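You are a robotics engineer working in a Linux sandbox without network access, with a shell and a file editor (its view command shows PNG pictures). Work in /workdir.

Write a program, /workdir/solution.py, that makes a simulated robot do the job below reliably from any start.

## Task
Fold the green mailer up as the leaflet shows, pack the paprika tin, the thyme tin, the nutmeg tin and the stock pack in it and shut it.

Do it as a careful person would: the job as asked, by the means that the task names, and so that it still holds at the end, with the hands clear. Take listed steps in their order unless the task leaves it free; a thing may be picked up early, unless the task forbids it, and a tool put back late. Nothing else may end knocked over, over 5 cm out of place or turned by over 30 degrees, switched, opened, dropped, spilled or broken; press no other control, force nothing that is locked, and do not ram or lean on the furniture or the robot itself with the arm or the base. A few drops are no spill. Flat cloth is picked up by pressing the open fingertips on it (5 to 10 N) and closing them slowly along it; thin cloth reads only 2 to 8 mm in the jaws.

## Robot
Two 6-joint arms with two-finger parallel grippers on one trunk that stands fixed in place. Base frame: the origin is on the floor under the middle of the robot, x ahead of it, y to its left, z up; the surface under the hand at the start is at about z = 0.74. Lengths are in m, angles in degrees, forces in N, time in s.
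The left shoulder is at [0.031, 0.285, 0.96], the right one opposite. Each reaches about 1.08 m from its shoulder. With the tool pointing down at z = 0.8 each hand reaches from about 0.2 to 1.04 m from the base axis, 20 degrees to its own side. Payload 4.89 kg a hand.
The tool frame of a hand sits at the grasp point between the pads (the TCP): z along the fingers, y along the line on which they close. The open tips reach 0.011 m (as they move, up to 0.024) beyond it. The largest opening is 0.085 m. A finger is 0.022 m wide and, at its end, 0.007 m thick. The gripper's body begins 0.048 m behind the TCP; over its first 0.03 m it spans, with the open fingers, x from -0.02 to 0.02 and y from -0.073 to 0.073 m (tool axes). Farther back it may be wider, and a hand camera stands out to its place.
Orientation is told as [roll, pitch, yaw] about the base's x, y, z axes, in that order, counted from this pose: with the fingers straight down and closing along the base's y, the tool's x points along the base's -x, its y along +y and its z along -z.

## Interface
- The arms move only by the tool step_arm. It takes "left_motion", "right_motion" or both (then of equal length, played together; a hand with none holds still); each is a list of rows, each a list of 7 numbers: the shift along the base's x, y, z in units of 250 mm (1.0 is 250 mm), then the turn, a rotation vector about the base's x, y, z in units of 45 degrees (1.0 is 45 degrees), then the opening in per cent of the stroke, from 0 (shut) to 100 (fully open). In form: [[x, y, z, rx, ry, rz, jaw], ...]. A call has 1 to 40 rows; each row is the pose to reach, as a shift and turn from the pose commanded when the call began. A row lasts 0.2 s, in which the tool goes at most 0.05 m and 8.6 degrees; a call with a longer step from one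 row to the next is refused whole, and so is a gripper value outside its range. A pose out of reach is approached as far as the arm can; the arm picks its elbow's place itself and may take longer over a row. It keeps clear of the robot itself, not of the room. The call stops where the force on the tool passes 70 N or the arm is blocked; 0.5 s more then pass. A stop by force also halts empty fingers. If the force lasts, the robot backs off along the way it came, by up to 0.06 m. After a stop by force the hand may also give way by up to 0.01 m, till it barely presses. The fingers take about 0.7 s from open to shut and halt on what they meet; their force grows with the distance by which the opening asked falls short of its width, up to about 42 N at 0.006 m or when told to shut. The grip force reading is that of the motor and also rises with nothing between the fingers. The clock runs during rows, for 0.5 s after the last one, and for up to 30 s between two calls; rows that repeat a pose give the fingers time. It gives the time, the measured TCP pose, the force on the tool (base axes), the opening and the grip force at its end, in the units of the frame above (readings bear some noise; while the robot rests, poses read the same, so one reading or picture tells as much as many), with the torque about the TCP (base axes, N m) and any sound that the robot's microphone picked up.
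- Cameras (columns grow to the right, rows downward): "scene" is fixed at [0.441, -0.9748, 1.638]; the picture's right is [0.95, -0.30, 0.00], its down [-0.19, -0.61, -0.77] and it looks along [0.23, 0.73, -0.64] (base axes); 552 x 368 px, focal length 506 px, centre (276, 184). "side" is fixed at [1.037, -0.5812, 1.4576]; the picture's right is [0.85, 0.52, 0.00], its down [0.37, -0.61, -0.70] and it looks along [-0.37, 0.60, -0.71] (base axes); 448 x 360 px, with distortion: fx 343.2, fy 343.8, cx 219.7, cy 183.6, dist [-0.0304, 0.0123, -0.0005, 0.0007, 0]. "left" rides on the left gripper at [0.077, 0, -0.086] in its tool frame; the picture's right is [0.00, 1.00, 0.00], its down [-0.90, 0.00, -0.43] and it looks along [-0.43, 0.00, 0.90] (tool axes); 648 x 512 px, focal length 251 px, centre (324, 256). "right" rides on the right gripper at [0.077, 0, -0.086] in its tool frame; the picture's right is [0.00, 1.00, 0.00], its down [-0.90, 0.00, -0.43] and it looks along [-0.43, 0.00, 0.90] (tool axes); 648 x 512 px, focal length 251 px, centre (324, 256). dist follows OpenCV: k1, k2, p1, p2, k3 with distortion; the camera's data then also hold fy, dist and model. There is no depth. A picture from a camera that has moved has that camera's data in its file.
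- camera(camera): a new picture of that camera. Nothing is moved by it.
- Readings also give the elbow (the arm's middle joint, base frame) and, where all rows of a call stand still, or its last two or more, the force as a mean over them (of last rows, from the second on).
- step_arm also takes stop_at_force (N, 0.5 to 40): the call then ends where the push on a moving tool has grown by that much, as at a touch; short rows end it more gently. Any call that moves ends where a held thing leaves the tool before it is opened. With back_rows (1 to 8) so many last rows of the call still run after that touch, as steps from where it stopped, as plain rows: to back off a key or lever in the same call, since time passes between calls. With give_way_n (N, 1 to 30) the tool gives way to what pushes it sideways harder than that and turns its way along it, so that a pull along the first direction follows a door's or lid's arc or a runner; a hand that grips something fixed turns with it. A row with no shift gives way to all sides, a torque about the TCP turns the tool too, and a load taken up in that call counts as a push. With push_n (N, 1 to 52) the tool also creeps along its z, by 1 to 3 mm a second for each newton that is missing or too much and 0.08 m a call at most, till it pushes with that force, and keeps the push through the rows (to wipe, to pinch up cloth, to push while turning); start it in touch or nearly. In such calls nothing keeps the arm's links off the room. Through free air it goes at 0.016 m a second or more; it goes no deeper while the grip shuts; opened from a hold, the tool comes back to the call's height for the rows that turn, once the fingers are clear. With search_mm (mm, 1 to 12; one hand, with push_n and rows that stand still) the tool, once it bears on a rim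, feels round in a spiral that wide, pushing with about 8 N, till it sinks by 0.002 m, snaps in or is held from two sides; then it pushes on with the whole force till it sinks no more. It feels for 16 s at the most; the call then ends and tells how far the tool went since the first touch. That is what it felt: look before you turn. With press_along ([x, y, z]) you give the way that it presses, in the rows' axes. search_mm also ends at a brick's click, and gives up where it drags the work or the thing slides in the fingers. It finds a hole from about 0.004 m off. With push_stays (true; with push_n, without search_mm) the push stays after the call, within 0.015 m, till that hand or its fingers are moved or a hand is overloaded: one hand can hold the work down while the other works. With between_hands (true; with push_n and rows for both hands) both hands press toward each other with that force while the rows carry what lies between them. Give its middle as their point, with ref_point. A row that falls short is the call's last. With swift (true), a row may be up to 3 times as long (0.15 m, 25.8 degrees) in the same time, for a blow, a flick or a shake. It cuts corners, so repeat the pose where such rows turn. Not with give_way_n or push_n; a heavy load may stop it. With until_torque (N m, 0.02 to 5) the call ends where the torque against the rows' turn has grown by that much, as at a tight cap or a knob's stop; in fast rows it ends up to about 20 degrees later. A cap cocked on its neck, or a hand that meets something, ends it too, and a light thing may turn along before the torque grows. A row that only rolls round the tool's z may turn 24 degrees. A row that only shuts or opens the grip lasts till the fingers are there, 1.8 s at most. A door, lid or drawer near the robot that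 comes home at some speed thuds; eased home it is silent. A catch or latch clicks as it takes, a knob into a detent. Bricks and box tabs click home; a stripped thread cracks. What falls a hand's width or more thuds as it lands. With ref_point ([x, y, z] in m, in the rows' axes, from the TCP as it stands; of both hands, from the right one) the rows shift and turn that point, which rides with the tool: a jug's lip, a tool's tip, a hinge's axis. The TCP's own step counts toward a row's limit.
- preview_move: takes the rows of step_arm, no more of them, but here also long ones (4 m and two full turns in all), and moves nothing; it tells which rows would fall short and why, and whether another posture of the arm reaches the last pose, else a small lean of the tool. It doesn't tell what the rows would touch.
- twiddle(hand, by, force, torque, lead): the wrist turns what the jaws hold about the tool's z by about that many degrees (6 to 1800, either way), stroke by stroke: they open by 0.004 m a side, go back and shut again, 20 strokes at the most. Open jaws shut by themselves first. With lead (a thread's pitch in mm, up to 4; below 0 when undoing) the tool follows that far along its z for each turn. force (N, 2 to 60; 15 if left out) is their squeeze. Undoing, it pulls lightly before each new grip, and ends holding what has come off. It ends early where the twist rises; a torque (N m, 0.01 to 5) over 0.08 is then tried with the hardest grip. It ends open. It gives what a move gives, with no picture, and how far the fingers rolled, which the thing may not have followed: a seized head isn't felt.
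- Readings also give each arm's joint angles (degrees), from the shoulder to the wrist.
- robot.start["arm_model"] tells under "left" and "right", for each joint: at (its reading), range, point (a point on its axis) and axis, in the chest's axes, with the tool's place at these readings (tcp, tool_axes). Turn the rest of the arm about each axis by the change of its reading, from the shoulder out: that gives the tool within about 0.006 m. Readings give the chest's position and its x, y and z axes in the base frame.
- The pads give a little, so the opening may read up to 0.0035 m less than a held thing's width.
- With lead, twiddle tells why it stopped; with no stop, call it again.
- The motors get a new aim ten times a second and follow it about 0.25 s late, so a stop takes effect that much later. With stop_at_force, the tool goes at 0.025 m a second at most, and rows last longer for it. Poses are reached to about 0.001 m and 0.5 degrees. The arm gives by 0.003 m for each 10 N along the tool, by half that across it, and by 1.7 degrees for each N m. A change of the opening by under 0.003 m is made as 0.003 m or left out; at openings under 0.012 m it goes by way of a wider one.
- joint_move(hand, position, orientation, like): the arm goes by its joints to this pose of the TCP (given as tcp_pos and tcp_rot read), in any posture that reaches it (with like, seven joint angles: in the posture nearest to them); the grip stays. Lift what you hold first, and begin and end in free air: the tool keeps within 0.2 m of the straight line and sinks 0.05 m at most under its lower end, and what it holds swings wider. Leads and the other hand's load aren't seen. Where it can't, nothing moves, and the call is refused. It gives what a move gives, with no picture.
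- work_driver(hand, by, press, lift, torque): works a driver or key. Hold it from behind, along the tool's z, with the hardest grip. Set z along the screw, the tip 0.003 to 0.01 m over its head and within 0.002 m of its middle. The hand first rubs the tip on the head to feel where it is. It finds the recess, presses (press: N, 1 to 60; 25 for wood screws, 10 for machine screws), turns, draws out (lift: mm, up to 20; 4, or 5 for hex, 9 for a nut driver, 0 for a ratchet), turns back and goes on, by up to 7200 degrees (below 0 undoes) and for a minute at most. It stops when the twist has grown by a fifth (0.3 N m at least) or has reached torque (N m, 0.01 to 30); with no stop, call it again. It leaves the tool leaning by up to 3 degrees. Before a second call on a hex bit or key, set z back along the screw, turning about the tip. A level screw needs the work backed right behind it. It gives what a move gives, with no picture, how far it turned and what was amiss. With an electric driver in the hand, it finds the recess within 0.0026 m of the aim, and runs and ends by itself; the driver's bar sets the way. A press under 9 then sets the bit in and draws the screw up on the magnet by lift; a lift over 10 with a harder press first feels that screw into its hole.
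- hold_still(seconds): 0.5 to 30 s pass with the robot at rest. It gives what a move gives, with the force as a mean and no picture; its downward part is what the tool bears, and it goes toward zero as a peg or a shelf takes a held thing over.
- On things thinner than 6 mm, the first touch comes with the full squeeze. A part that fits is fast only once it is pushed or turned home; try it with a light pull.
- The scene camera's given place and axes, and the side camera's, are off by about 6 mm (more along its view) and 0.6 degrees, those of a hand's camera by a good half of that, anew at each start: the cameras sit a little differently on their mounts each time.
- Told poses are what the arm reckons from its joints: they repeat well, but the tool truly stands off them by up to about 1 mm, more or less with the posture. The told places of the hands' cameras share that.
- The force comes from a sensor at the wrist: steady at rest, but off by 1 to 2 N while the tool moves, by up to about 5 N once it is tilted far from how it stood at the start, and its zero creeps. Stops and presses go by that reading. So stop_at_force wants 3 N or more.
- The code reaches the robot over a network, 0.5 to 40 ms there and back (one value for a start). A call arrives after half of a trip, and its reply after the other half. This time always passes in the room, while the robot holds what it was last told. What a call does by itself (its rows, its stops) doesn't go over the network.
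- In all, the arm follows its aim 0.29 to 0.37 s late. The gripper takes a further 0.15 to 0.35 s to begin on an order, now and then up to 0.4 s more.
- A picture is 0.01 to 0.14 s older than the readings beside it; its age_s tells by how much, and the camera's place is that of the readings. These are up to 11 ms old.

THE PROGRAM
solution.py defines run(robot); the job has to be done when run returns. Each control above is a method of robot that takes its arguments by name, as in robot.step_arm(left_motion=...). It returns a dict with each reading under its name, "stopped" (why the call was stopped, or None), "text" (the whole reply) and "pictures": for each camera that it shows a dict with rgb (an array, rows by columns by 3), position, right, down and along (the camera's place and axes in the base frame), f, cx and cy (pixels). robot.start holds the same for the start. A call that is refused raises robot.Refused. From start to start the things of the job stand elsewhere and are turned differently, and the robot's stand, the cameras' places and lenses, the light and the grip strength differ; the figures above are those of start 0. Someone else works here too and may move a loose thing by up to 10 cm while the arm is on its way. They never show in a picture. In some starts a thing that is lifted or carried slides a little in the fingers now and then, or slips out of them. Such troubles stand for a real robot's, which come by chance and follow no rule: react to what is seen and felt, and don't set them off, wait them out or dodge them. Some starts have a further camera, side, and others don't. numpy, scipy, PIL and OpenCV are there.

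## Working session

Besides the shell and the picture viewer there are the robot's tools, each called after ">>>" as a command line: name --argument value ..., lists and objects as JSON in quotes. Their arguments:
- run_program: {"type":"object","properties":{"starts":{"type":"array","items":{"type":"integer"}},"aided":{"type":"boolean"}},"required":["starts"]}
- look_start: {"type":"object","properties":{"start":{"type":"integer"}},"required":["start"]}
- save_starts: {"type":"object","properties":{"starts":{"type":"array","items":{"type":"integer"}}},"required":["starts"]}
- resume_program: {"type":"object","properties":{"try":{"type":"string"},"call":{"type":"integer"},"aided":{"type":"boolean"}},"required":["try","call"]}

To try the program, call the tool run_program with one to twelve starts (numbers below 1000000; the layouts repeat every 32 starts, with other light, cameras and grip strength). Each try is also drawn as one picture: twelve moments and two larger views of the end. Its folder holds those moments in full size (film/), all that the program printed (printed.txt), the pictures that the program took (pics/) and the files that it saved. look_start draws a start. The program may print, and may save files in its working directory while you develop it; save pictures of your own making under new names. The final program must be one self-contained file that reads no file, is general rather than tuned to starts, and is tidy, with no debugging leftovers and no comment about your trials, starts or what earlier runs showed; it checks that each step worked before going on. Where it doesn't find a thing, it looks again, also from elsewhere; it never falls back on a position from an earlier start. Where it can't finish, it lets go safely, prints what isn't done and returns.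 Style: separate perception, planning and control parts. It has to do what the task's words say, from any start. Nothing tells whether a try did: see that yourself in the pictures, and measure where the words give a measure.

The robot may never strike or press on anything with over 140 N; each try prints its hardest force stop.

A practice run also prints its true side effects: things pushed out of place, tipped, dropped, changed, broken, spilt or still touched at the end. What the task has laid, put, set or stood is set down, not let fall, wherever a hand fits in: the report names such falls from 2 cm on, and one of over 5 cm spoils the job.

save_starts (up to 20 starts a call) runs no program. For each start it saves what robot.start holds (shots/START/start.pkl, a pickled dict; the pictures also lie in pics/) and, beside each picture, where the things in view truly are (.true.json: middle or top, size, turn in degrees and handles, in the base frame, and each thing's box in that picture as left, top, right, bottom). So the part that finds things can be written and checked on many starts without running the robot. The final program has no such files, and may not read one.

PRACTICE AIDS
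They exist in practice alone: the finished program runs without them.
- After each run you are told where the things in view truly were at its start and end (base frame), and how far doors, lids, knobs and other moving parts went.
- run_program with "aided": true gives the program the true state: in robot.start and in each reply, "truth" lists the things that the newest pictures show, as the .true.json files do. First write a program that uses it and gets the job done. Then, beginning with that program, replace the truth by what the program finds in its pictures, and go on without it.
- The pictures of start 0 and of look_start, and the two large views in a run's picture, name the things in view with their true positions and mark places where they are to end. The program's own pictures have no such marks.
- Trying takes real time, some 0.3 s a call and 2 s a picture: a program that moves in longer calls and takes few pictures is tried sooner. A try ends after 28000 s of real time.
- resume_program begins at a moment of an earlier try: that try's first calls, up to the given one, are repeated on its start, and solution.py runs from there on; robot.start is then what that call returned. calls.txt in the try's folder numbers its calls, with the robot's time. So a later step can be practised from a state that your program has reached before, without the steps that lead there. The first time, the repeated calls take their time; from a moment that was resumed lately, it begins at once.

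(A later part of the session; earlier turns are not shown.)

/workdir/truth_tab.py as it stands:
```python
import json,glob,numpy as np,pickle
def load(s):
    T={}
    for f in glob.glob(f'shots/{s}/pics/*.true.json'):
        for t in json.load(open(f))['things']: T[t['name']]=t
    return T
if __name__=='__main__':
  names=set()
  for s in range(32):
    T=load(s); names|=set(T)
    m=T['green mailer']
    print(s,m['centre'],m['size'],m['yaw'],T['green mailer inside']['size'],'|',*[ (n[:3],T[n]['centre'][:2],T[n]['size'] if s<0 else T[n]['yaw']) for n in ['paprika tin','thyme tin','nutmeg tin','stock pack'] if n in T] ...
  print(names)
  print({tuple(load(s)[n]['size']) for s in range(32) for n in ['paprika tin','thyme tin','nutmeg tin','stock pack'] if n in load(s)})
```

>>> run_program --starts '[0]' --aided true

```text
start 0: the program ran to its end; ended at 10 s after 9 calls; force stops 0; side effects: none; picture: runs/003_start0/film.png
truly, at the start (base frame, m): green mailer middle [0.7, 0.005, 0.741], turned 102.0 degrees; paprika tin middle [0.631, 0.327, 0.75], turned -159.0 degrees; green mailer inside top [0.696, 0.004, 0.743], turned 102.0 degrees; thyme tin middle [0.558, 0.188, 0.75], turned 96.0 degrees; nutmeg tin middle [0.606, -0.256, 0.75], turned 178.0 degrees; stock pack middle [0.867, -0.296, 0.749], turned -102.0 degrees; green mailer right back ear middle [0.589, 0.111, 0.741], turned to 0.0 degrees (shut 90.0, open 0.0); green mailer right lid wing middle [0.505, 0.08, 0.741], turned to 0.0 degrees (shut 90.0, open 0.0); green mailer right inner wall middle [0.66, 0.198, 0.741], turned to 0.0 degrees (shut 90.0, open 0.0); green mailer right wall top middle [0.666, 0.167, 0.741], turned to 0.0 degrees (shut 90.0, open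 0.0); green mailer right outer wall middle [0.673, 0.135, 0.741], turned to -0.0 degrees (shut 90.0, open 0.0); green mailer back wall middle [0.614, -0.013, 0.741], turned to -0.0 degrees (shut 90.0, open 0.0); green mailer lid middle [0.529, -0.031, 0.741], turned to -0.0 degrees (shut 90.0, open 0.0); green mailer left lid wing middle [0.551, -0.142, 0.741], turned to 0.0 degrees (shut 90.0, open 0.0); green mailer right front ear middle [0.759, 0.146, 0.741], turned to -0.0 degrees (shut 90.0, open 0.0); green mailer tuck flap middle [0.448, -0.048, 0.741], turned to -0.0 degrees (shut 90.0, open 0.0)
truly, at the end (base frame, m): green mailer middle [0.7, 0.005, 0.741], turned 102.0 degrees; paprika tin middle [0.631, 0.327, 0.75], turned -159.0 degrees; green mailer inside top [0.696, 0.004, 0.743], turned 102.0 degrees; thyme tin middle [0.558, 0.188, 0.75], turned 96.0 degrees; nutmeg tin middle [0.606, -0.256, 0.75], turned 178.0 degrees; stock pack middle [0.867, -0.296, 0.749], turned -102.0 degrees; green mailer right outer wall middle [0.673, 0.135, 0.741], turned to -0.0 degrees (shut 90.0, open 0.0); green mailer right wall top middle [0.666, 0.167, 0.741], turned to 0.0 degrees (shut 90.0, open 0.0); green mailer right front ear middle [0.759, 0.146, 0.741], turned to -0.0 degrees (shut 90.0, open 0.0); green mailer right inner wall middle [0.66, 0.198, 0.741], turned to 0.0 degrees (shut 90.0, open 0.0); green mailer right back ear middle [0.589, 0.111, 0.741], turned to 0.0 degrees (shut 90.0, open 0.0); green mailer front wall middle [0.786, 0.023, 0.741], turned to 0.0 degrees (shut 90.0, open 0.0); green mailer back wall middle [0.614, -0.013, 0.741], turned to -0.0 degrees (shut 90.0, open 0.0); green mailer right lid wing middle [0.505, 0.08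, 0.741], turned to 0.0 degrees (shut 90.0, open 0.0); green mailer lid middle [0.529, -0.031, 0.741], turned to -0.0 degrees (shut 90.0, open 0.0); green mailer left outer wall middle [0.727, -0.124, 0.741], turned to -0.0 degrees (shut 90.0, open 0.0)
truly, parts that move: green mailer right back ear turns from 90 (shut) to 0 (open) degrees: 0 at the start, 0 to 0 on the way, 0 at the end; green mailer right lid wing turns from 90 (shut) to 0 (open) degrees: 0 at the start, 0 to 0 on the way, 0 at the end; green mailer right inner wall turns from 90 (shut) to 0 (open) degrees: 0 at the start, 0 to 0 on the way, 0 at the end; green mailer right wall top turns from 90 (shut) to 0 (open) degrees: 0 at the start, 0 to 0 on the way, 0 at the end; green mailer right outer wall turns from 90 (shut) to 0 (open) degrees: -0 at the start, -0 to -0 on the way, -0 at the end; green mailer back wall turns from 90 (shut) to 0 (open) degrees: -0 at the start, -0 to -0 on the way, -0 at the end; green mailer lid turns from 90 (shut) to 0 (open) degrees: -0 at the start, -0 to -0 on the way, -0 at the end; green mailer left lid wing turns from 90 (shut) to 0 (open) degrees: 0 at the start, 0 to 0 on the way, 0 at the end
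/workdir/runs/003_start0 ['.link', 'solution.py', 'printed.txt', 'pics'] 3.13.15 (main, Aug  5 2026, 12:25:43) [GCC 15.3.0] True
['Refused', 'start']
time: 3.9
left_tcp_pos: [0.7998, 0.0998, 1.0499]
left_tcp_rot: [0.1, -49.8, 0.1]
left_force: [-0.2, 0.8, 0.6]
left_ft_torque: [-0.05, 0.02, -0.09]
left_width: 0.0851
left_gripper_force: 0.2
left_joint angles: [18.0, 31.0, 0.0, 88.4, 167.8, 103.8, 11.9]
left_elbow: [0.2662, 0.3461, 1.3239]
right_tcp_pos: [0.5501, -0.4001, 1.1002]
right_tcp_rot: [0.0, 0.0, 0.0]
right_force: [-0.2, -0.1, -0.4]
right_ft_torque: [0.01, -0.03, 0.01]
right_width: 0.0851
right_gripper_force: 0.0
right_joint angles: [-13.5, -2.4, 0.0, 98.6, 96.2, 90.0, -13.5]
right_elbow: [0.0441, -0.409, 1.3851]
left joints allow a turn about the tool's z of: [180.0, -160.0]
chest position: [0.0, -0.0001, 0.9598]
chest axes: [[1.0, -0.0001, -0.0001], [0.0001, 1.0, 0.0], [0.0001, 0.0, 1.0]] dict_keys([])
taken
```

```bash
cd /workdir; ls -la runs/003_start0 runs/003_start0/*/; cat runs/003_start0/calls.txt
```

```text
runs/003_start0:
total 1020
drwxr-xr-x 4 agent agent    4096 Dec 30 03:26 .
drwxr-xr-x 3 agent agent    4096 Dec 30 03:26 ..
-rw-r--r-- 1 agent agent     145 Jan  1  1970 calls.txt
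drwxr-xr-x 2 agent agent    4096 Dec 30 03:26 film
-rw-r--r-- 1 agent agent 1014625 Jan  1  1970 film.png
drwxr-xr-x 2 agent agent    4096 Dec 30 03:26 pics
-rw-r--r-- 1 agent agent     929 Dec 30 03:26 printed.txt
-rw-r--r-- 1 agent agent    1810 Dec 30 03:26 solution.py

runs/003_start0/film/:
total 2996
drwxr-xr-x 2 agent agent   4096 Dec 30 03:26 .
drwxr-xr-x 4 agent agent   4096 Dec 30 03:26 ..
-rw-r--r-- 1 agent agent 262505 Jan  1  1970 00_0s.png
-rw-r--r-- 1 agent agent 262505 Jan  1  1970 01_0s.png
-rw-r--r-- 1 agent agent 262505 Jan  1  1970 02_0s.png
-rw-r--r-- 1 agent agent 234557 Jan  1  1970 03_5s.png
-rw-r--r-- 1 agent agent 234557 Jan  1  1970 04_5s.png
-rw-r--r-- 1 agent agent 234557 Jan  1  1970 05_5s.png
-rw-r--r-- 1 agent agent 234557 Jan  1  1970 06_5s.png
-rw-r--r-- 1 agent agent 234557 Jan  1  1970 07_5s.png
-rw-r--r-- 1 agent agent 234557 Jan  1  1970 08_5s.png
-rw-r--r-- 1 agent agent 274602 Jan  1  1970 09_10s.png
-rw-r--r-- 1 agent agent 274602 Jan  1  1970 10_10s.png
-rw-r--r-- 1 agent agent 274602 Jan  1  1970 11_10s.png

runs/003_start0/pics/:
total 2748
drwxr-xr-x 2 agent agent   4096 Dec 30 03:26 .
drwxr-xr-x 4 agent agent   4096 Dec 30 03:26 ..
-rw-r--r-- 1 agent agent    197 Jan  1  1970 000_left.json
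-rw-r--r-- 1 agent agent 371864 Jan  1  1970 000_left.png
-rw-r--r-- 1 agent agent    196 Jan  1  1970 000_right.json
-rw-r--r-- 1 agent agent 396973 Jan  1  1970 000_right.png
-rw-r--r-- 1 agent agent    197 Jan  1  1970 000_scene.json
-rw-r--r-- 1 agent agent 299001 Jan  1  1970 000_scene.png
-rw-r--r-- 1 agent agent    275 Jan  1  1970 000_side.json
-rw-r--r-- 1 agent agent 214608 Jan  1  1970 000_side.png
-rw-r--r-- 1 agent agent    192 Jan  1  1970 003_left.json
-rw-r--r-- 1 agent agent 369454 Jan  1  1970 003_left.png
-rw-r--r-- 1 agent agent    192 Jan  1  1970 006_left.json
-rw-r--r-- 1 agent agent 380058 Jan  1  1970 006_left.png
-rw-r--r-- 1 agent agent    197 Jan  1  1970 008_left.json
-rw-r--r-- 1 agent agent 363757 Jan  1  1970 008_left.png
-rw-r--r-- 1 agent agent    195 Jan  1  1970 010_left.json
-rw-r--r-- 1 agent agent 365933 Jan  1  1970 010_left.png
1 1.6 s step_arm
2 3.9 s step_arm
3 3.9 s camera
4 5.4 s step_arm
5 5.5 s camera
6 8.0 s step_arm
7 8.0 s camera
8 9.5 s step_arm
9 9.6 s camera
```

View /workdir/runs/003_start0/film.png

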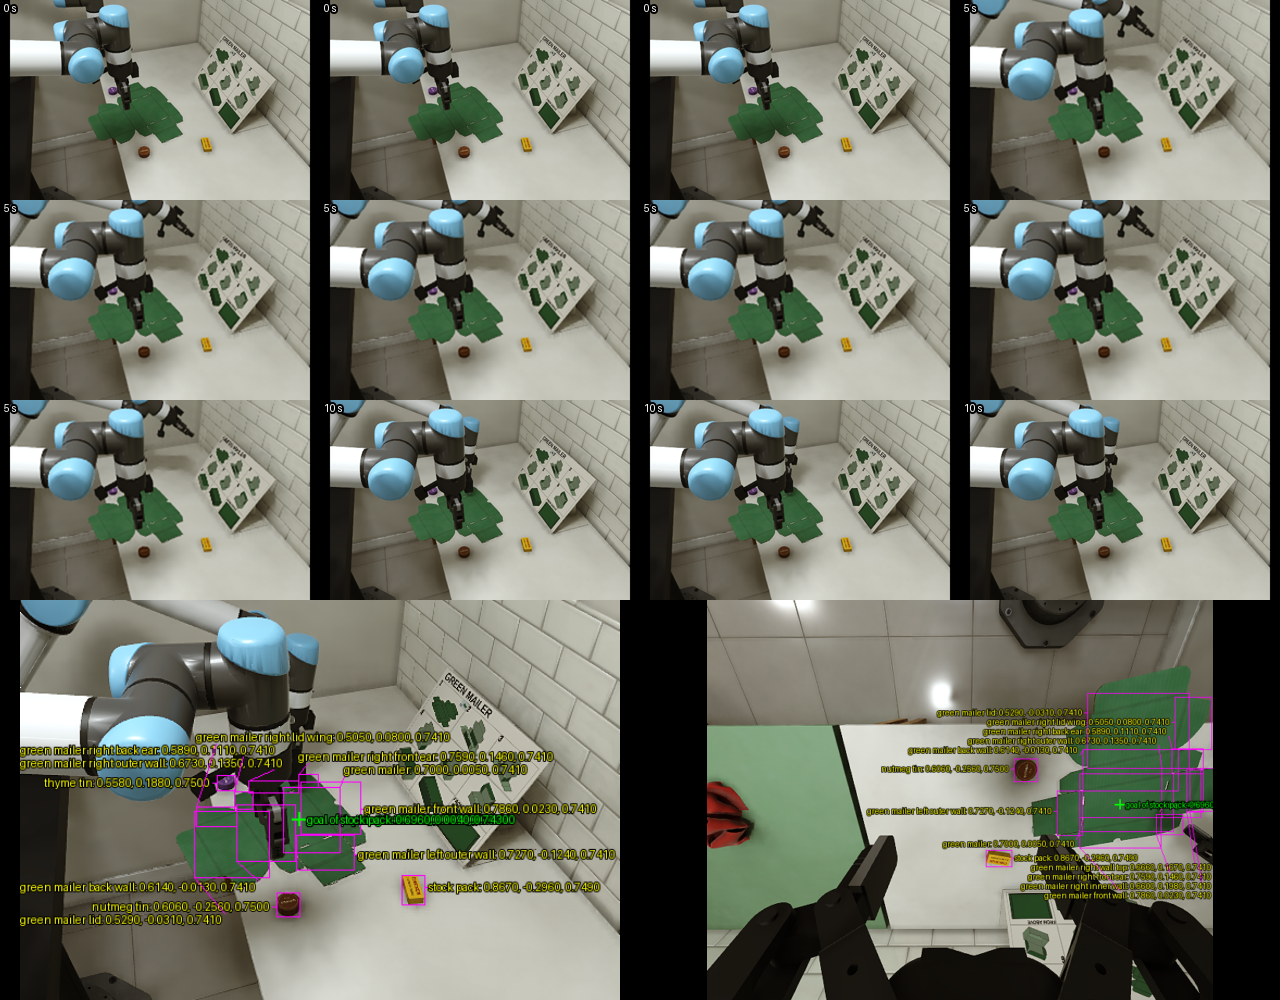

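```bash
cd /workdir; python3 -c "
import cv2,numpy as np
for n in ['003','006','008','010']:
    im=cv2.imread(f'runs/003_start0/pics/{n}_left.png')
    cv2.imwrite(f'pics/l{n}.png',cv2.resize(cv2.rotate(im,cv2.ROTATE_180),None,fx=2.5,fy=2.5,interpolation=cv2.INTER_CUBIC))
"
```

```text
(no output)
```

View /workdir/pics/l006.png

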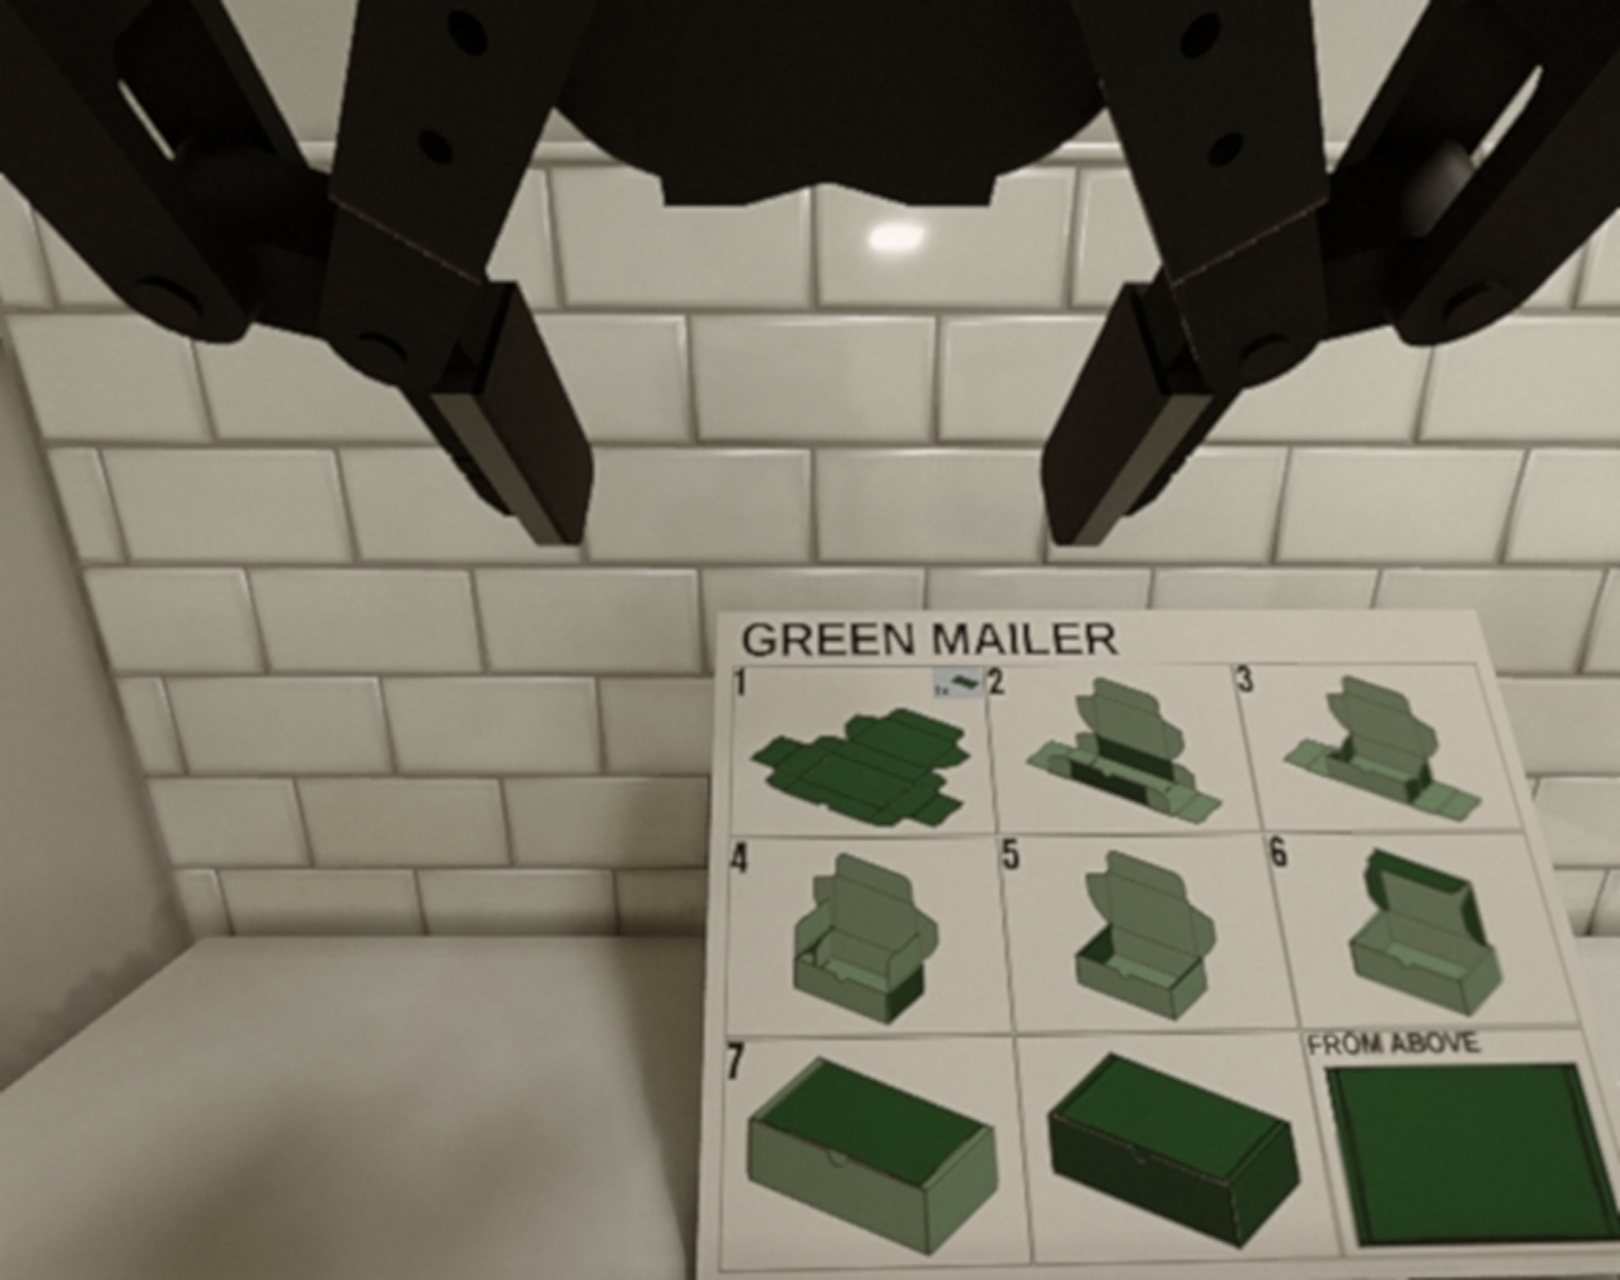

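View /workdir/pics/l008.png

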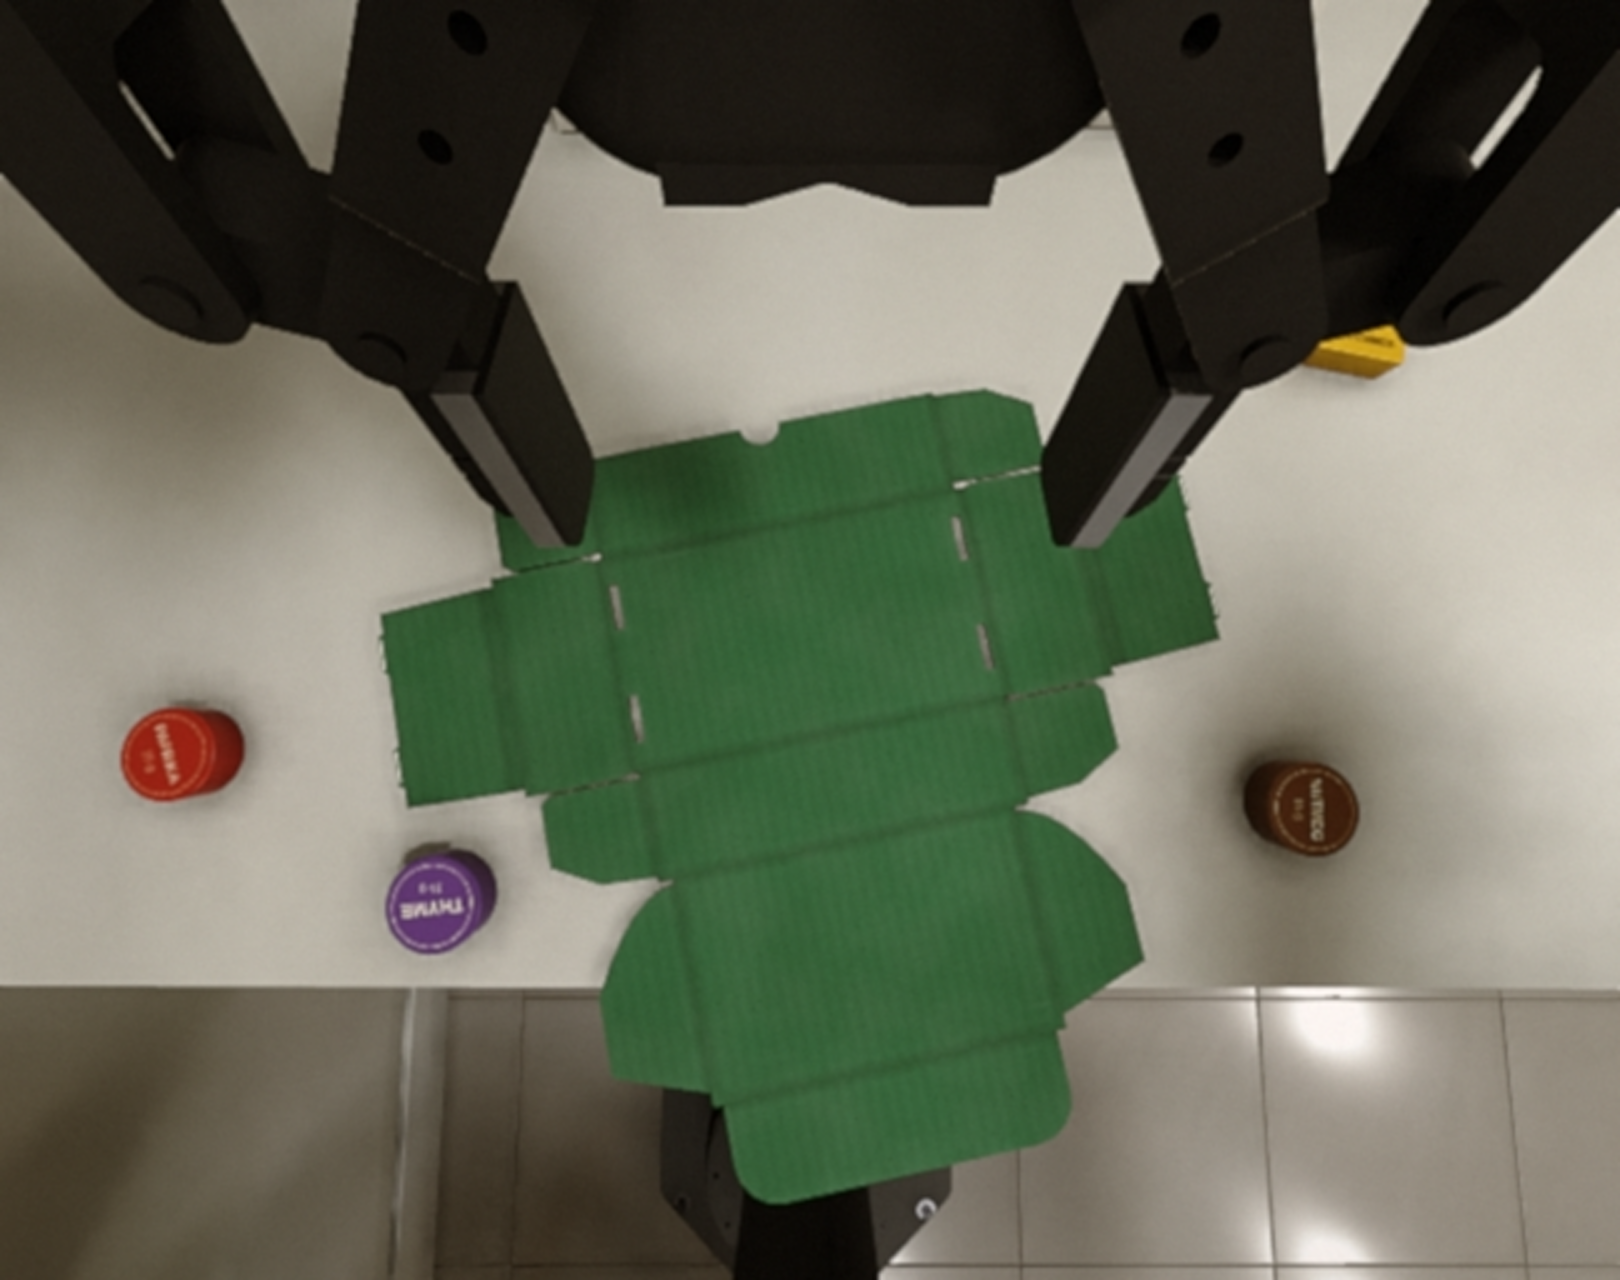

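```bash
cd /workdir; cat > geo.py <<'E'
from truth_tab import *
import collections
acc=collections.defaultdict(list)
for s in range(32):
    T=load(s); m=T['green mailer']; c=np.array(m['centre'])
    # refine yaw through pivots
    a=np.radians(m['yaw']); 
    P=[(n,np.array(t['centre'])-c) for n,t in T.items() if n in('green mailer tuck flap','green mailer lid','green mailer front wall','green mailer back wall')]
    if P:
        v=sum(p*(-1 if 'front' in n else 1)*np.linalg.norm(p) for n,p in P); a=np.arctan2(v[1],v[0])-np.pi/2
    R=np.array([[np.cos(a),-np.sin(a),0],[np.sin(a),np.cos(a),0],[0,0,1]])
    for n,t in T.items():
        if 'mailer ' in n and 'pivot' in t:
            acc[n,'centre'].append(R.T@(t['centre']-c)); acc[n,'pivot'].append(R.T@(t['pivot']-c)); acc[n,'axis'].append(R.T@t['axis']/1000)
            if 'handles' in t: acc[n,'handle'].append(R.T@(t['handles'][0]-c))
        if n=='green mailer inside': acc[n,'top'].append(R.T@(t['top']-c))
for k in sorted(acc): print(k,len(acc[k]),np.round(np.mean(acc[k],0)*1000,1),np.round(np.std(acc[k],0)*1000,1))
E
python3 geo.py
python3 - <<'E'
import cv2,numpy as np,json
def ortho(f,c,yaw,z=0.743,res=0.0004,xr=(-.25,.25),yr=(-.15,.31)):
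    im=cv2.imread(f+'.png'); J=json.load(open(f+'.json'))
    xs=np.arange(*xr,res); ys=np.arange(yr[1],yr[0],-res); X,Y=np.meshgrid(xs,ys); a=np.radians(yaw)
    P=np.stack([c[0]+X*np.cos(a)-Y*np.sin(a),c[1]+X*np.sin(a)+Y*np.cos(a),X*0+z],-1)-J['position']
    d=P@J['along']; u=J['cx']+J['f']*(P@J['right'])/d-.5; v=J['cy']+J['f']*(P@J['down'])/d-.5
    o=cv2.remap(im,u.astype('f4'),v.astype('f4'),cv2.INTER_CUBIC)
    for x in np.arange(-.25,.25,.05): cv2.line(o,(int((x-xr[0])/res),0),(int((x-xr[0])/res),12),(0,0,255)); cv2.putText(o,'%d'%round(x*1000),(int((x-xr[0])/res),25),0,.4,(0,0,255))
    for y in np.arange(-.15,.31,.05): cv2.line(o,(0,int((yr[1]-y)/res)),(12,int((yr[1]-y)/res)),(0,0,255)); cv2.putText(o,'%d'%round(y*1000),(14,int((yr[1]-y)/res)),0,.4,(0,0,255))
    return o
cv2.imwrite('/workdir/pics/ortho.png',ortho('/workdir/runs/003_start0/pics/008_left',[.7,.005],101.9))
E
```

```text
('green mailer back wall', 'axis') 7 [ 1. -0.  0.] [0. 0. 0.]
('green mailer back wall', 'centre') 7 [-0.1 88.3  0. ] [0.3 0.4 0. ]
('green mailer back wall', 'pivot') 7 [ 0.2 59.1  0. ] [0.3 0.2 0. ]
('green mailer front wall', 'axis') 21 [-1.  0.  0.] [0. 0. 0.]
('green mailer front wall', 'centre') 21 [ -0.  -87.8   0. ] [0.2 0.4 0. ]
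('green mailer front wall', 'pivot') 21 [ -0.1 -58.9   0. ] [0.4 0.4 0. ]
('green mailer inside', 'top') 32 [-0.  4.  2.] [0.4 0.3 0. ]
('green mailer left back ear', 'axis') 17 [0. 1. 0.] [0. 0. 0.]
('green mailer left back ear', 'centre') 17 [-125.9   86.8    0. ] [0.5 0.6 0. ]
('green mailer left back ear', 'handle') 17 [-146.8   83.     0. ] [0.6 0.7 0. ]
('green mailer left back ear', 'pivot') 17 [-99.9  88.9   0. ] [0.5 0.7 0. ]
('green mailer left front ear', 'axis') 24 [-0.  1.  0.] [0. 0. 0.]
('green mailer left front ear', 'centre') 24 [-125.9  -86.8    0. ] [0.5 0.8 0. ]
('green mailer left front ear', 'handle') 24 [-146.8  -82.7    0. ] [0.5 0.8 0. ]
('green mailer left front ear', 'pivot') 24 [-100.   -88.6    0. ] [0.5 0.5 0. ]
('green mailer left inner wall', 'axis') 27 [0. 1. 0.] [0. 0. 0.]
('green mailer left inner wall', 'centre') 27 [-196.8   -0.     0. ] [0.4 1.  0. ]
('green mailer left inner wall', 'handle') 27 [-2.174e+02  1.000e-01  0.000e+00] [0.5 1.1 0. ]
('green mailer left inner wall', 'pivot') 27 [-168.1    0.     0. ] [0.3 0.8 0. ]
('green mailer left lid wing', 'axis') 11 [0. 1. 0.] [0. 0. 0.]
('green mailer left lid wing', 'centre') 11 [-113.2  175.7    0. ] [0.5 0.5 0. ]
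('green mailer left lid wing', 'handle') 11 [-133.   188.4    0. ] [0.7 0.5 0. ]
('green mailer left lid wing', 'pivot') 11 [-91.8 172.8   0. ] [0.7 0.3 0. ]
('green mailer left outer wall', 'axis') 29 [0. 1. 0.] [0. 0. 0.]
('green mailer left outer wall', 'centre') 29 [-1.326e+02  1.000e-01  0.000e+00] [0.4 0.7 0. ]
('green mailer left outer wall', 'pivot') 29 [-103.4    0.     0. ] [0.4 0.6 0. ]
('green mailer left wall top', 'axis') 28 [0. 1. 0.] [0. 0. 0.]
('green mailer left wall top', 'centre') 28 [-1.648e+02  1.000e-01  0.000e+00] [0.4 0.9 0. ]
('green mailer left wall top', 'pivot') 28 [-161.5    0.     0. ] [0.4 0.8 0. ]
('green mailer lid', 'axis') 10 [ 1. -0.  0.] [0. 0. 0.]
('green mailer lid', 'centre') 10 [  0.2 174.4   0. ] [0.2 0.4 0. ]
('green mailer lid', 'pivot') 10 [-1.00e-01  1.17e+02  0.00e+00] [0.3 0.4 0. ]
('green mailer right back ear', 'axis') 20 [ 0. -1.  0.] [0. 0. 0.]
('green mailer right back ear', 'centre') 20 [125.9  86.8   0. ] [0.6 0.6 0. ]
('green mailer right back ear', 'handle') 20 [146.7  82.9   0. ] [0.6 0.8 0. ]
('green mailer right back ear', 'pivot') 20 [99.8 88.7  0. ] [0.5 0.6 0. ]
('green mailer right front ear', 'axis') 23 [ 0. -1.  0.] [0. 0. 0.]
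('green mailer right front ear', 'centre') 23 [126.1 -86.6   0. ] [0.5 0.6 0. ]
('green mailer right front ear', 'handle') 23 [146.7 -82.8   0. ] [0.5 0.6 0. ]
('green mailer right front ear', 'pivot') 23 [100.  -88.6   0. ] [0.5 0.6 0. ]
('green mailer right inner wall', 'axis') 26 [ 0. -1.  0.] [0. 0. 0.]
('green mailer right inner wall', 'centre') 26 [1.967e+02 1.000e-01 0.000e+00] [0.4 0.8 0. ]
('green mailer right inner wall', 'handle') 26 [217.4   0.    0. ] [0.4 1.  0. ]
('green mailer right inner wall', 'pivot') 26 [168.1   0.    0. ] [0.3 0.8 0. ]
('green mailer right lid wing', 'axis') 15 [ 0. -1.  0.] [0. 0. 0.]
('green mailer right lid wing', 'centre') 15 [113.1 175.9   0. ] [0.8 0.6 0. ]
('green mailer right lid wing', 'handle') 15 [132.9 188.2   0. ] [0.8 0.6 0. ]
('green mailer right lid wing', 'pivot') 15 [ 91.9 172.9   0. ] [0.9 0.4 0. ]
('green mailer right outer wall', 'axis') 26 [ 0. -1.  0.] [0. 0. 0.]
('green mailer right outer wall', 'centre') 26 [132.5   0.    0. ] [0.3 0.7 0. ]
('green mailer right outer wall', 'pivot') 26 [1.033e+02 1.000e-01 0.000e+00] [0.3 0.5 0. ]
('green mailer right wall top', 'axis') 26 [ 0. -1.  0.] [0. 0. 0.]
('green mailer right wall top', 'centre') 26 [164.8  -0.    0. ] [0.4 0.8 0. ]
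('green mailer right wall top', 'pivot') 26 [161.3   0.    0. ] [0.4 0.8 0. ]
('green mailer tuck flap', 'axis') 9 [ 1. -0.  0.] [0. 0. 0.]
('green mailer tuck flap', 'centre') 9 [-1.000e-01  2.572e+02  0.000e+00] [0.2 0.4 0. ]
('green mailer tuck flap', 'handle') 9 [  0.  274.6   0. ] [0.3 0.4 0. ]
('green mailer tuck flap', 'pivot') 9 [1.000e-01 2.315e+02 0.000e+00] [0.4 0.3 0. ]
```

View /workdir/pics/ortho.png

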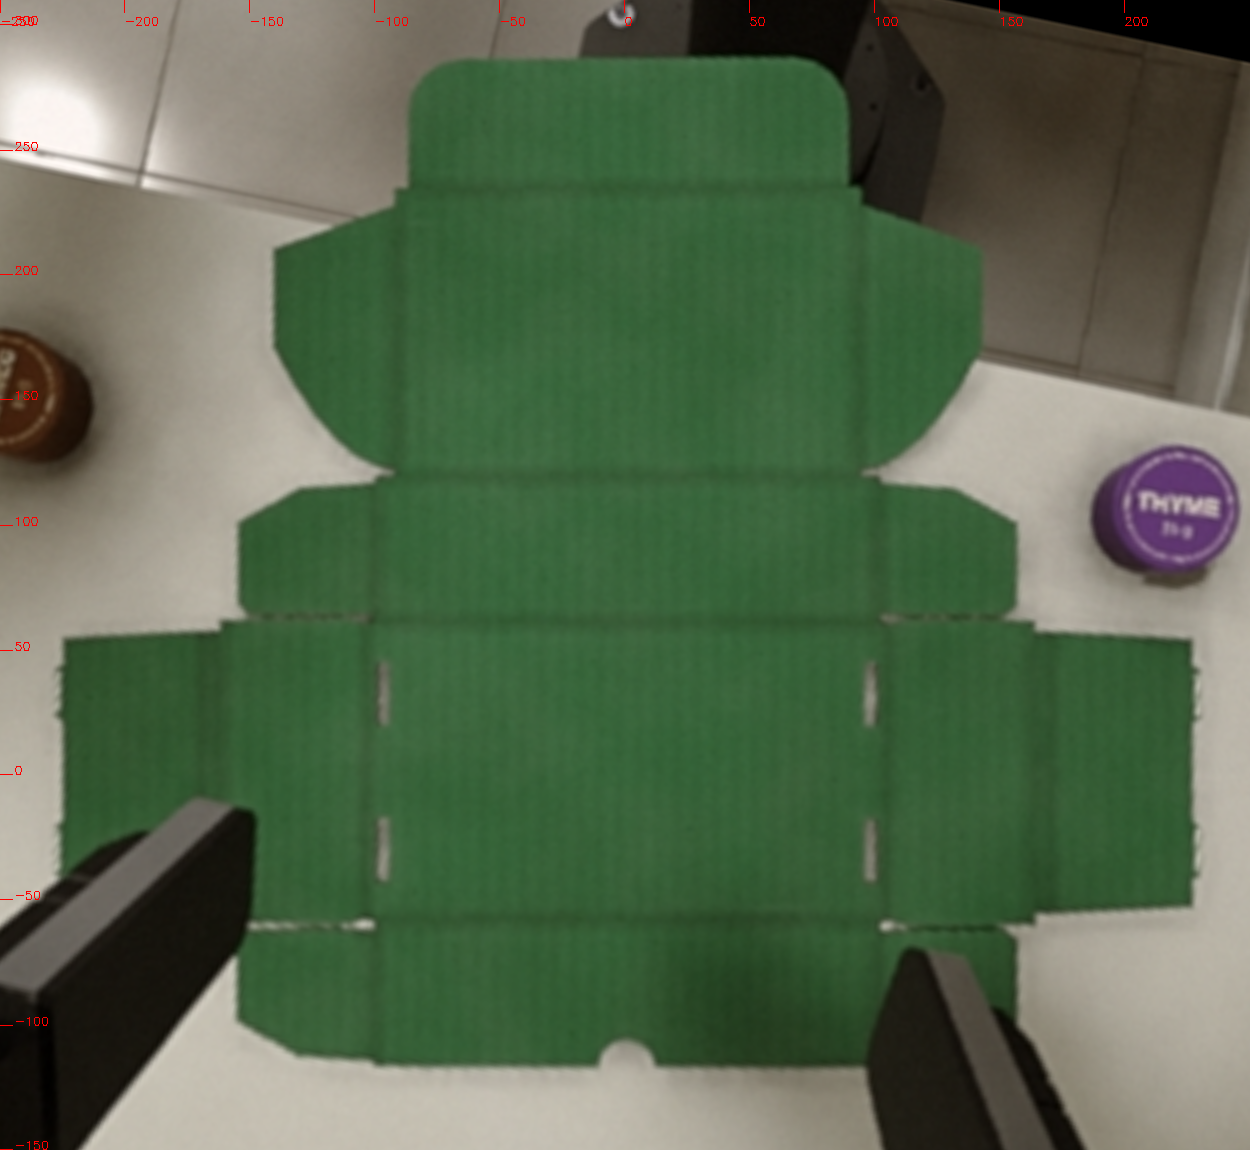

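```bash
cd /workdir; cat > base.py <<'E'
import numpy as np, cv2, time, pickle
from scipy.spatial.transform import Rotation as Rot, Slerp
np.set_printoptions(precision=4,suppress=True,linewidth=160)
R0=np.diag([-1.,1,-1])
H=('left','right')
def rpy(r,p,y): return Rot.from_euler('xyz',[r,p,y],degrees=True).as_matrix()@R0
def rot(ax,deg): return Rot.from_rotvec(np.array(ax,float)/np.linalg.norm(ax)*np.radians(deg)).as_matrix()
def V(*a): return np.array(a,float)
class Arms:
    def __init__(s,robot):
        s.r=robot; s.last=robot.start; s.T={}
        s.p={h:np.array(robot.start[h+'_tcp_pos']) for h in H}
        s.R={h:rpy(*robot.start[h+'_tcp_rot']) for h in H}
        s.j={h:min(100,max(0,robot.start[h+'_width']/0.085*100)) for h in H}
        s.note(robot.start)
    def note(s,r):
        if 'truth' in r:
            t=r['truth']; t=t['things'] if isinstance(t,dict) else t
            s.fresh=[x['name'] for x in t]
            for x in t: s.T[x['name'].replace('green mailer ','')]=x
    def sync(s,h):
        s.p[h]=np.array(s.last[h+'_tcp_pos']); s.R[h]=rpy(*s.last[h+'_tcp_rot'])
    def path(s,paths,v=0.04,w=8,**kw):
        # paths: hand -> list of (p,R,j), equal length
        N=len(next(iter(paths.values()))); cur={h:(s.p[h],s.R[h],s.j[h]) for h in paths}; P={h:[] for h in paths}
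        for i in range(N):
            n=1; seg={}
            for h in paths:
                p,R,j=paths[h][i]; p0,R0_,j0=cur[h]
                p=p0 if p is None else np.array(p,float); R=R0_ if R is None else R; j=j0 if j is None else j
                rv=Rot.from_matrix(R@R0_.T).as_rotvec()
                n=int(max(n,np.ceil(np.linalg.norm(p-p0)/v),np.ceil(np.degrees(np.linalg.norm(rv))/w))); seg[h]=(p0,R0_,p-p0,rv,j); cur[h]=(p,R,j)
            for h in paths:
                p0,R0_,d,rv,j=seg[h]
                P[h]+=[(p0+d*k/n,Rot.from_rotvec(rv*k/n).as_matrix()@R0_,j) for k in range(1,n+1)]
        n=len(next(iter(P.values())))
        for a in range(0,n,40):
            args={h+'_motion':[[float(x) for x in(*((p-s.p[h])/.25),*(Rot.from_matrix(R@s.R[h].T).as_rotvec(degrees=True)/45),j)] for p,R,j in P[h][a:a+40]] for h in P}
            r=s.r.step_arm(**args,**kw); s.last=r; s.note(r)
            for h in P: s.p[h],s.R[h],s.j[h]=P[h][a:a+40][-1]
            if r['stopped']:
                print('   stopped:',r['stopped'])
                for h in P: s.sync(h)
                break
            if 'push_n' in kw:
                for h in P: s.sync(h)
            else:
              for h in P:
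                e=np.linalg.norm(s.p[h]-r[h+'_tcp_pos'])
                if e>0.008: print('   off by',h,e,r['text'].split('time:')[0],r['text'].split('chest position')[0][-300:]); s.sync(h)
        return r
    def move(s,h,p=None,R=None,j=None,**kw): return s.path({h:[(p,R,j)]},**kw)
    def cam(s,c):
        r=s.r.camera(camera=c); s.note(r); return r['pictures'][c]
    def show(s,tag='',cam=None):
        if cam:
            for c in cam.split(): s.cam(c)
        r=s.last
        ab=lambda n:''.join(w[0] for w in n.split()).upper()
        print(tag,'t=%.1f'%r['time'],' '.join('%s p%s F%s w%.1f'%(h[0],np.round(np.array(r[h+'_tcp_pos'])*1000,1).tolist(),r[h+'_force'],r[h+'_width']*1000) for h in H),r.get('sound',''))
        if cam:
            m=s.T['green mailer']; print('      M',m['centre'],m['yaw'],m['tilt'],' '.join('%s=%.0f'%(ab(n),t['now']) for n,t in sorted(s.T.items()) if 'now' in t))
    def frame(s):
        m=s.T['green mailer']; a=m['yaw']; c=V(*m['centre'][:2],0.74); R=rot([0,0,1],a)
        return c,R
E
cat base.py > solution.py; cat >> solution.py <<'E'
def run(robot):
    A=Arms(robot)
    c,M=A.frame(); W=lambda x,y,z:c+M@V(x,y,z)/1000
    yaw=A.T['green mailer']['yaw']+90
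    RL=rpy(-15,0,yaw); RR=rpy(0,0,yaw)
    A.path({'left':[(W(-40,0,100),RL,0)],'right':[(W(245,0,100),RR,0)]})
    A.show('above')
    r=A.move('left',W(-40,0,40)); r=A.move('left',W(-40,0,10),stop_at_force=5)
    print(r['text'],r.keys()); A.show('ltouch')
    r=A.move('left',push_n=12,push_stays=True); A.show('lpush')
    r=A.move('right',W(245,0,40)); r=A.move('right',W(245,0,10),stop_at_force=3); A.show('rtouch','right side')
    A.move('right',A.p['right']+V(0,0,0.001)); A.show('up')
    z0=(A.p['right'][2]-.74)*1000
    r=A.move('right',W(220,0,z0),stop_at_force=4); A.show('edge','right')
    q=M.T@(A.p['right']-c)*1000; print(q)
    for dz,dx in((3,0.3),(6,.8),(10,1.5),(20,4),(30,9)):
        A.move('right',W(q[0]-dx,0,z0+dz),v=0.003); A.show('lift',None); print([(x['name'],x.get('now')) for x in A.last['truth'] if 'right' in x['name'] and 'wall' in x['name']] if 'truth' in A.last else None)
        A.show('lift','right')
    A.cam('side')
E
```

```text
(no output)
```

>>> run_program --starts '[26]' --aided true

```text
start 26: the program ran to its end; ended at 17 s after 22 calls; force stops 0; side effects: spice box is still touched; picture: runs/004_start26/film.png
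truly, at the start (base frame, m): green mailer middle [0.677, -0.031, 0.741], turned -89.0 degrees; paprika tin middle [0.725, 0.327, 0.75], turned 27.0 degrees; green mailer inside top [0.681, -0.031, 0.743], turned -89.0 degrees; thyme tin middle [0.554, 0.154, 0.75], turned 4.0 degrees; nutmeg tin middle [0.627, -0.347, 0.75], turned -33.0 degrees; stock pack middle [0.586, -0.257, 0.749], turned 14.0 degrees; green mailer left front ear middle [0.588, 0.093, 0.741], turned to -0.0 degrees (shut 90.0, open 0.0); green mailer left inner wall middle [0.674, 0.166, 0.741], turned to 0.0 degrees (shut 90.0, open 0.0); green mailer left wall top middle [0.674, 0.134, 0.741], turned to 0.0 degrees (shut 90.0, open 0.0); green mailer left outer wall middle [0.675, 0.101, 0.741], turned to -0.0 degrees (shut 90.0, open 0.0); green mailer front wall middle [0.589, -0.033, 0.741], turned to 0.0 degrees (shut 90.0, open 0.0); green mailer right front ear middle [0.593, -0.159, 0.741], turned to -0.0 degrees (shut 90.0, open 0.0); green mailer left back ear middle [0.762, 0.096, 0.741], turned to 0.0 degrees (shut 90.0, open 0.0); green mailer right inner wall middle [0.681, -0.228, 0.741], turned to 0.0 degrees (shut 90.0, open 0.0); green mailer right wall top middle [0.68, -0.196, 0.741], turned to 0.0 degrees (shut 90.0, open 0.0); green mailer right outer wall middle [0.679, -0.164, 0.741], turned to -0.0 degrees (shut 90.0, open 0.0)
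truly, at the end (base frame, m): green mailer middle [0.678, -0.032, 0.741], turned -89.0 degrees; paprika tin middle [0.725, 0.327, 0.75], turned 27.0 degrees; green mailer inside top [0.682, -0.032, 0.743], turned -89.0 degrees; thyme tin middle [0.554, 0.154, 0.75], turned 4.0 degrees; nutmeg tin middle [0.627, -0.347, 0.75], turned -33.0 degrees; stock pack middle [0.586, -0.257, 0.749], turned 14.0 degrees; green mailer right inner wall middle [0.681, -0.229, 0.742], turned to -0.0 degrees (shut 90.0, open 0.0); green mailer right wall top middle [0.681, -0.197, 0.742], turned to -0.0 degrees (shut 90.0, open 0.0); green mailer left outer wall middle [0.675, 0.1, 0.742], turned to 0.0 degrees (shut 90.0, open 0.0); green mailer front wall middle [0.59, -0.034, 0.742], turned to 0.0 degrees (shut 90.0, open 0.0); green mailer back wall middle [0.766, -0.031, 0.741], turned to 0.0 degrees (shut 90.0, open 0.0); green mailer right outer wall middle [0.68, -0.165, 0.742], turned to 0.0 degrees (shut 90.0, open 0.0); green mailer left front ear middle [0.589, 0.092, 0.742], turned to 0.0 degrees (shut 90.0, open 0.0); green mailer left back ear middle [0.762, 0.095, 0.742], turned to 0.0 degrees (shut 90.0, open 0.0); green mailer left wall top middle [0.675, 0.133, 0.742], turned to -0.0 degrees (shut 90.0, open 0.0); green mailer right front ear middle [0.593, -0.16, 0.742], turned to 0.0 degrees (shut 90.0, open 0.0)
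truly, parts that move: green mailer left front ear turns from 90 (shut) to 0 (open) degrees: -0 at the start, -0 to -0 on the way, 0 at the end; green mailer left inner wall turns from 90 (shut) to 0 (open) degrees: 0 at the start, 0 to 0 on the way, -0 at the end; green mailer left wall top turns from 90 (shut) to 0 (open) degrees: 0 at the start, 0 to 0 on the way, -0 at the end; green mailer left outer wall turns from 90 (shut) to 0 (open) degrees: -0 at the start, -0 to -0 on the way, 0 at the end; green mailer front wall turns from 90 (shut) to 0 (open) degrees: 0 at the start, 0 to 0 on the way, 0 at the end; green mailer right front ear turns from 90 (shut) to 0 (open) degrees: -0 at the start, -0 to -0 on the way, 0 at the end; green mailer left back ear turns from 90 (shut) to 0 (open) degrees: 0 at the start, 0 to 0 on the way, 0 at the end; green mailer right inner wall turns from 90 (shut) to 0 (open) degrees: 0 at the start, 0 to 0 on the way, -0 at the end
r along as the tool got
edge t=11.2 l p[676.8, 8.0, 765.9] F[-1.1, 4.3, 11.8] w0.0 r p[681.0, -259.9, 766.1] F[0.0, 2.9, 4.7] w0.0 
      M [0.678, -0.032, 0.741] -89.0 0 BW=0 FW=0 LBE=0 LFE=0 LIW=-0 LOW=0 LWT=-0 RFE=0 RIW=-0 ROW=0 RWT=-0
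[228.9349   0.0045  26.1   ]
lift t=12.1 l p[676.8, 8.0, 766.0] F[0.3, 2.7, 10.3] w0.0 r p[680.8, -261.1, 765.9] F[0.4, -0.6, 1.0] w0.0 
[('green mailer right inner wall', -0.0), ('green mailer right wall top', -0.0), ('green mailer right outer wall', 0.0)]
lift t=12.1 l p[676.8, 8.0, 766.0] F[0.3, 2.7, 10.3] w0.0 r p[680.8, -261.1, 765.9] F[0.4, -0.6, 1.0] w0.0 
      M [0.678, -0.032, 0.741] -89.0 0 BW=0 FW=0 LBE=0 LFE=0 LIW=-0 LOW=0 LWT=-0 RFE=0 RIW=-0 ROW=0 RWT=-0
lift t=13.2 l p[676.8, 8.0, 765.9] F[-0.8, 3.2, 12.2] w0.0 r p[681.0, -260.3, 769.4] F[-0.3, -0.3, 0.0] w0.0 
[('green mailer right inner wall', -0.0), ('green mailer right wall top', -0.0), ('green mailer right outer wall', 0.0)]
lift t=13.2 l p[676.8, 8.0, 765.9] F[-0.8, 3.2, 12.2] w0.0 r p[681.0, -260.3, 769.4] F[-0.3, -0.3, 0.0] w0.0 
      M [0.678, -0.032, 0.741] -89.0 0 BW=0 FW=0 LBE=0 LFE=0 LIW=-0 LOW=0 LWT=-0 RFE=0 RIW=-0 ROW=0 RWT=-0
lift t=14.3 l p[676.8, 8.0, 765.9] F[-0.7, 3.0, 12.1] w0.0 r p[680.8, -260.3, 772.6] F[0.2, 0.8, -0.5] w0.0 
[('green mailer right inner wall', -0.0), ('green mailer right wall top', -0.0), ('green mailer right outer wall', 0.0)]
lift t=14.3 l p[676.8, 8.0, 765.9] F[-0.7, 3.0, 12.1] w0.0 r p[680.8, -260.3, 772.6] F[0.2, 0.8, -0.5] w0.0 
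      M [0.678, -0.032, 0.741] -89.0 0 BW=0 FW=0 LBE=0 LFE=0 LIW=-0 LOW=0 LWT=-0 RFE=0 RIW=-0 ROW=0 RWT=-0
lift t=15.8 l p[676.8, 8.0, 765.9] F[-0.5, 2.9, 11.9] w0.0 r p[681.0, -257.5, 782.1] F[0.0, 0.2, -0.8] w0.0 
[('green mailer right inner wall', -0.0), ('green mailer right wall top', -0.0), ('green mailer right outer wall', 0.0)]
lift t=15.8 l p[676.8, 8.0, 765.9] F[-0.5, 2.9, 11.9] w0.0 r p[681.0, -257.5, 782.1] F[0.0, 0.2, -0.8] w0.0 
      M [0.678, -0.032, 0.741] -89.0 0 BW=0 FW=0 LBE=0 LFE=0 LIW=-0 LOW=0 LWT=-0 RFE=0 RIW=-0 ROW=0 RWT=-0
lift t=17.3 l p[676.8, 8.0, 765.9] F[-0.4, 3.0, 12.0] w0.0 r p[680.7, -252.6, 793.4] F[-0.2, 0.0, -0.7] w0.0 
[('green mailer right inner wall', -0.0), ('green mailer right wall top', -0.0), ('green mailer right outer wall', 0.0)]
lift t=17.3 l p[676.8, 8.0, 765.9] F[-0.4, 3.0, 12.0] w0.0 r p[680.7, -252.6, 793.4] F[-0.2, 0.0, -0.7] w0.0 
      M [0.678, -0.032, 0.741] -89.0 0 BW=0 FW=0 LBE=0 LFE=0 LIW=-0 LOW=0 LWT=-0 RFE=0 RIW=-0 ROW=0 RWT=-0
```

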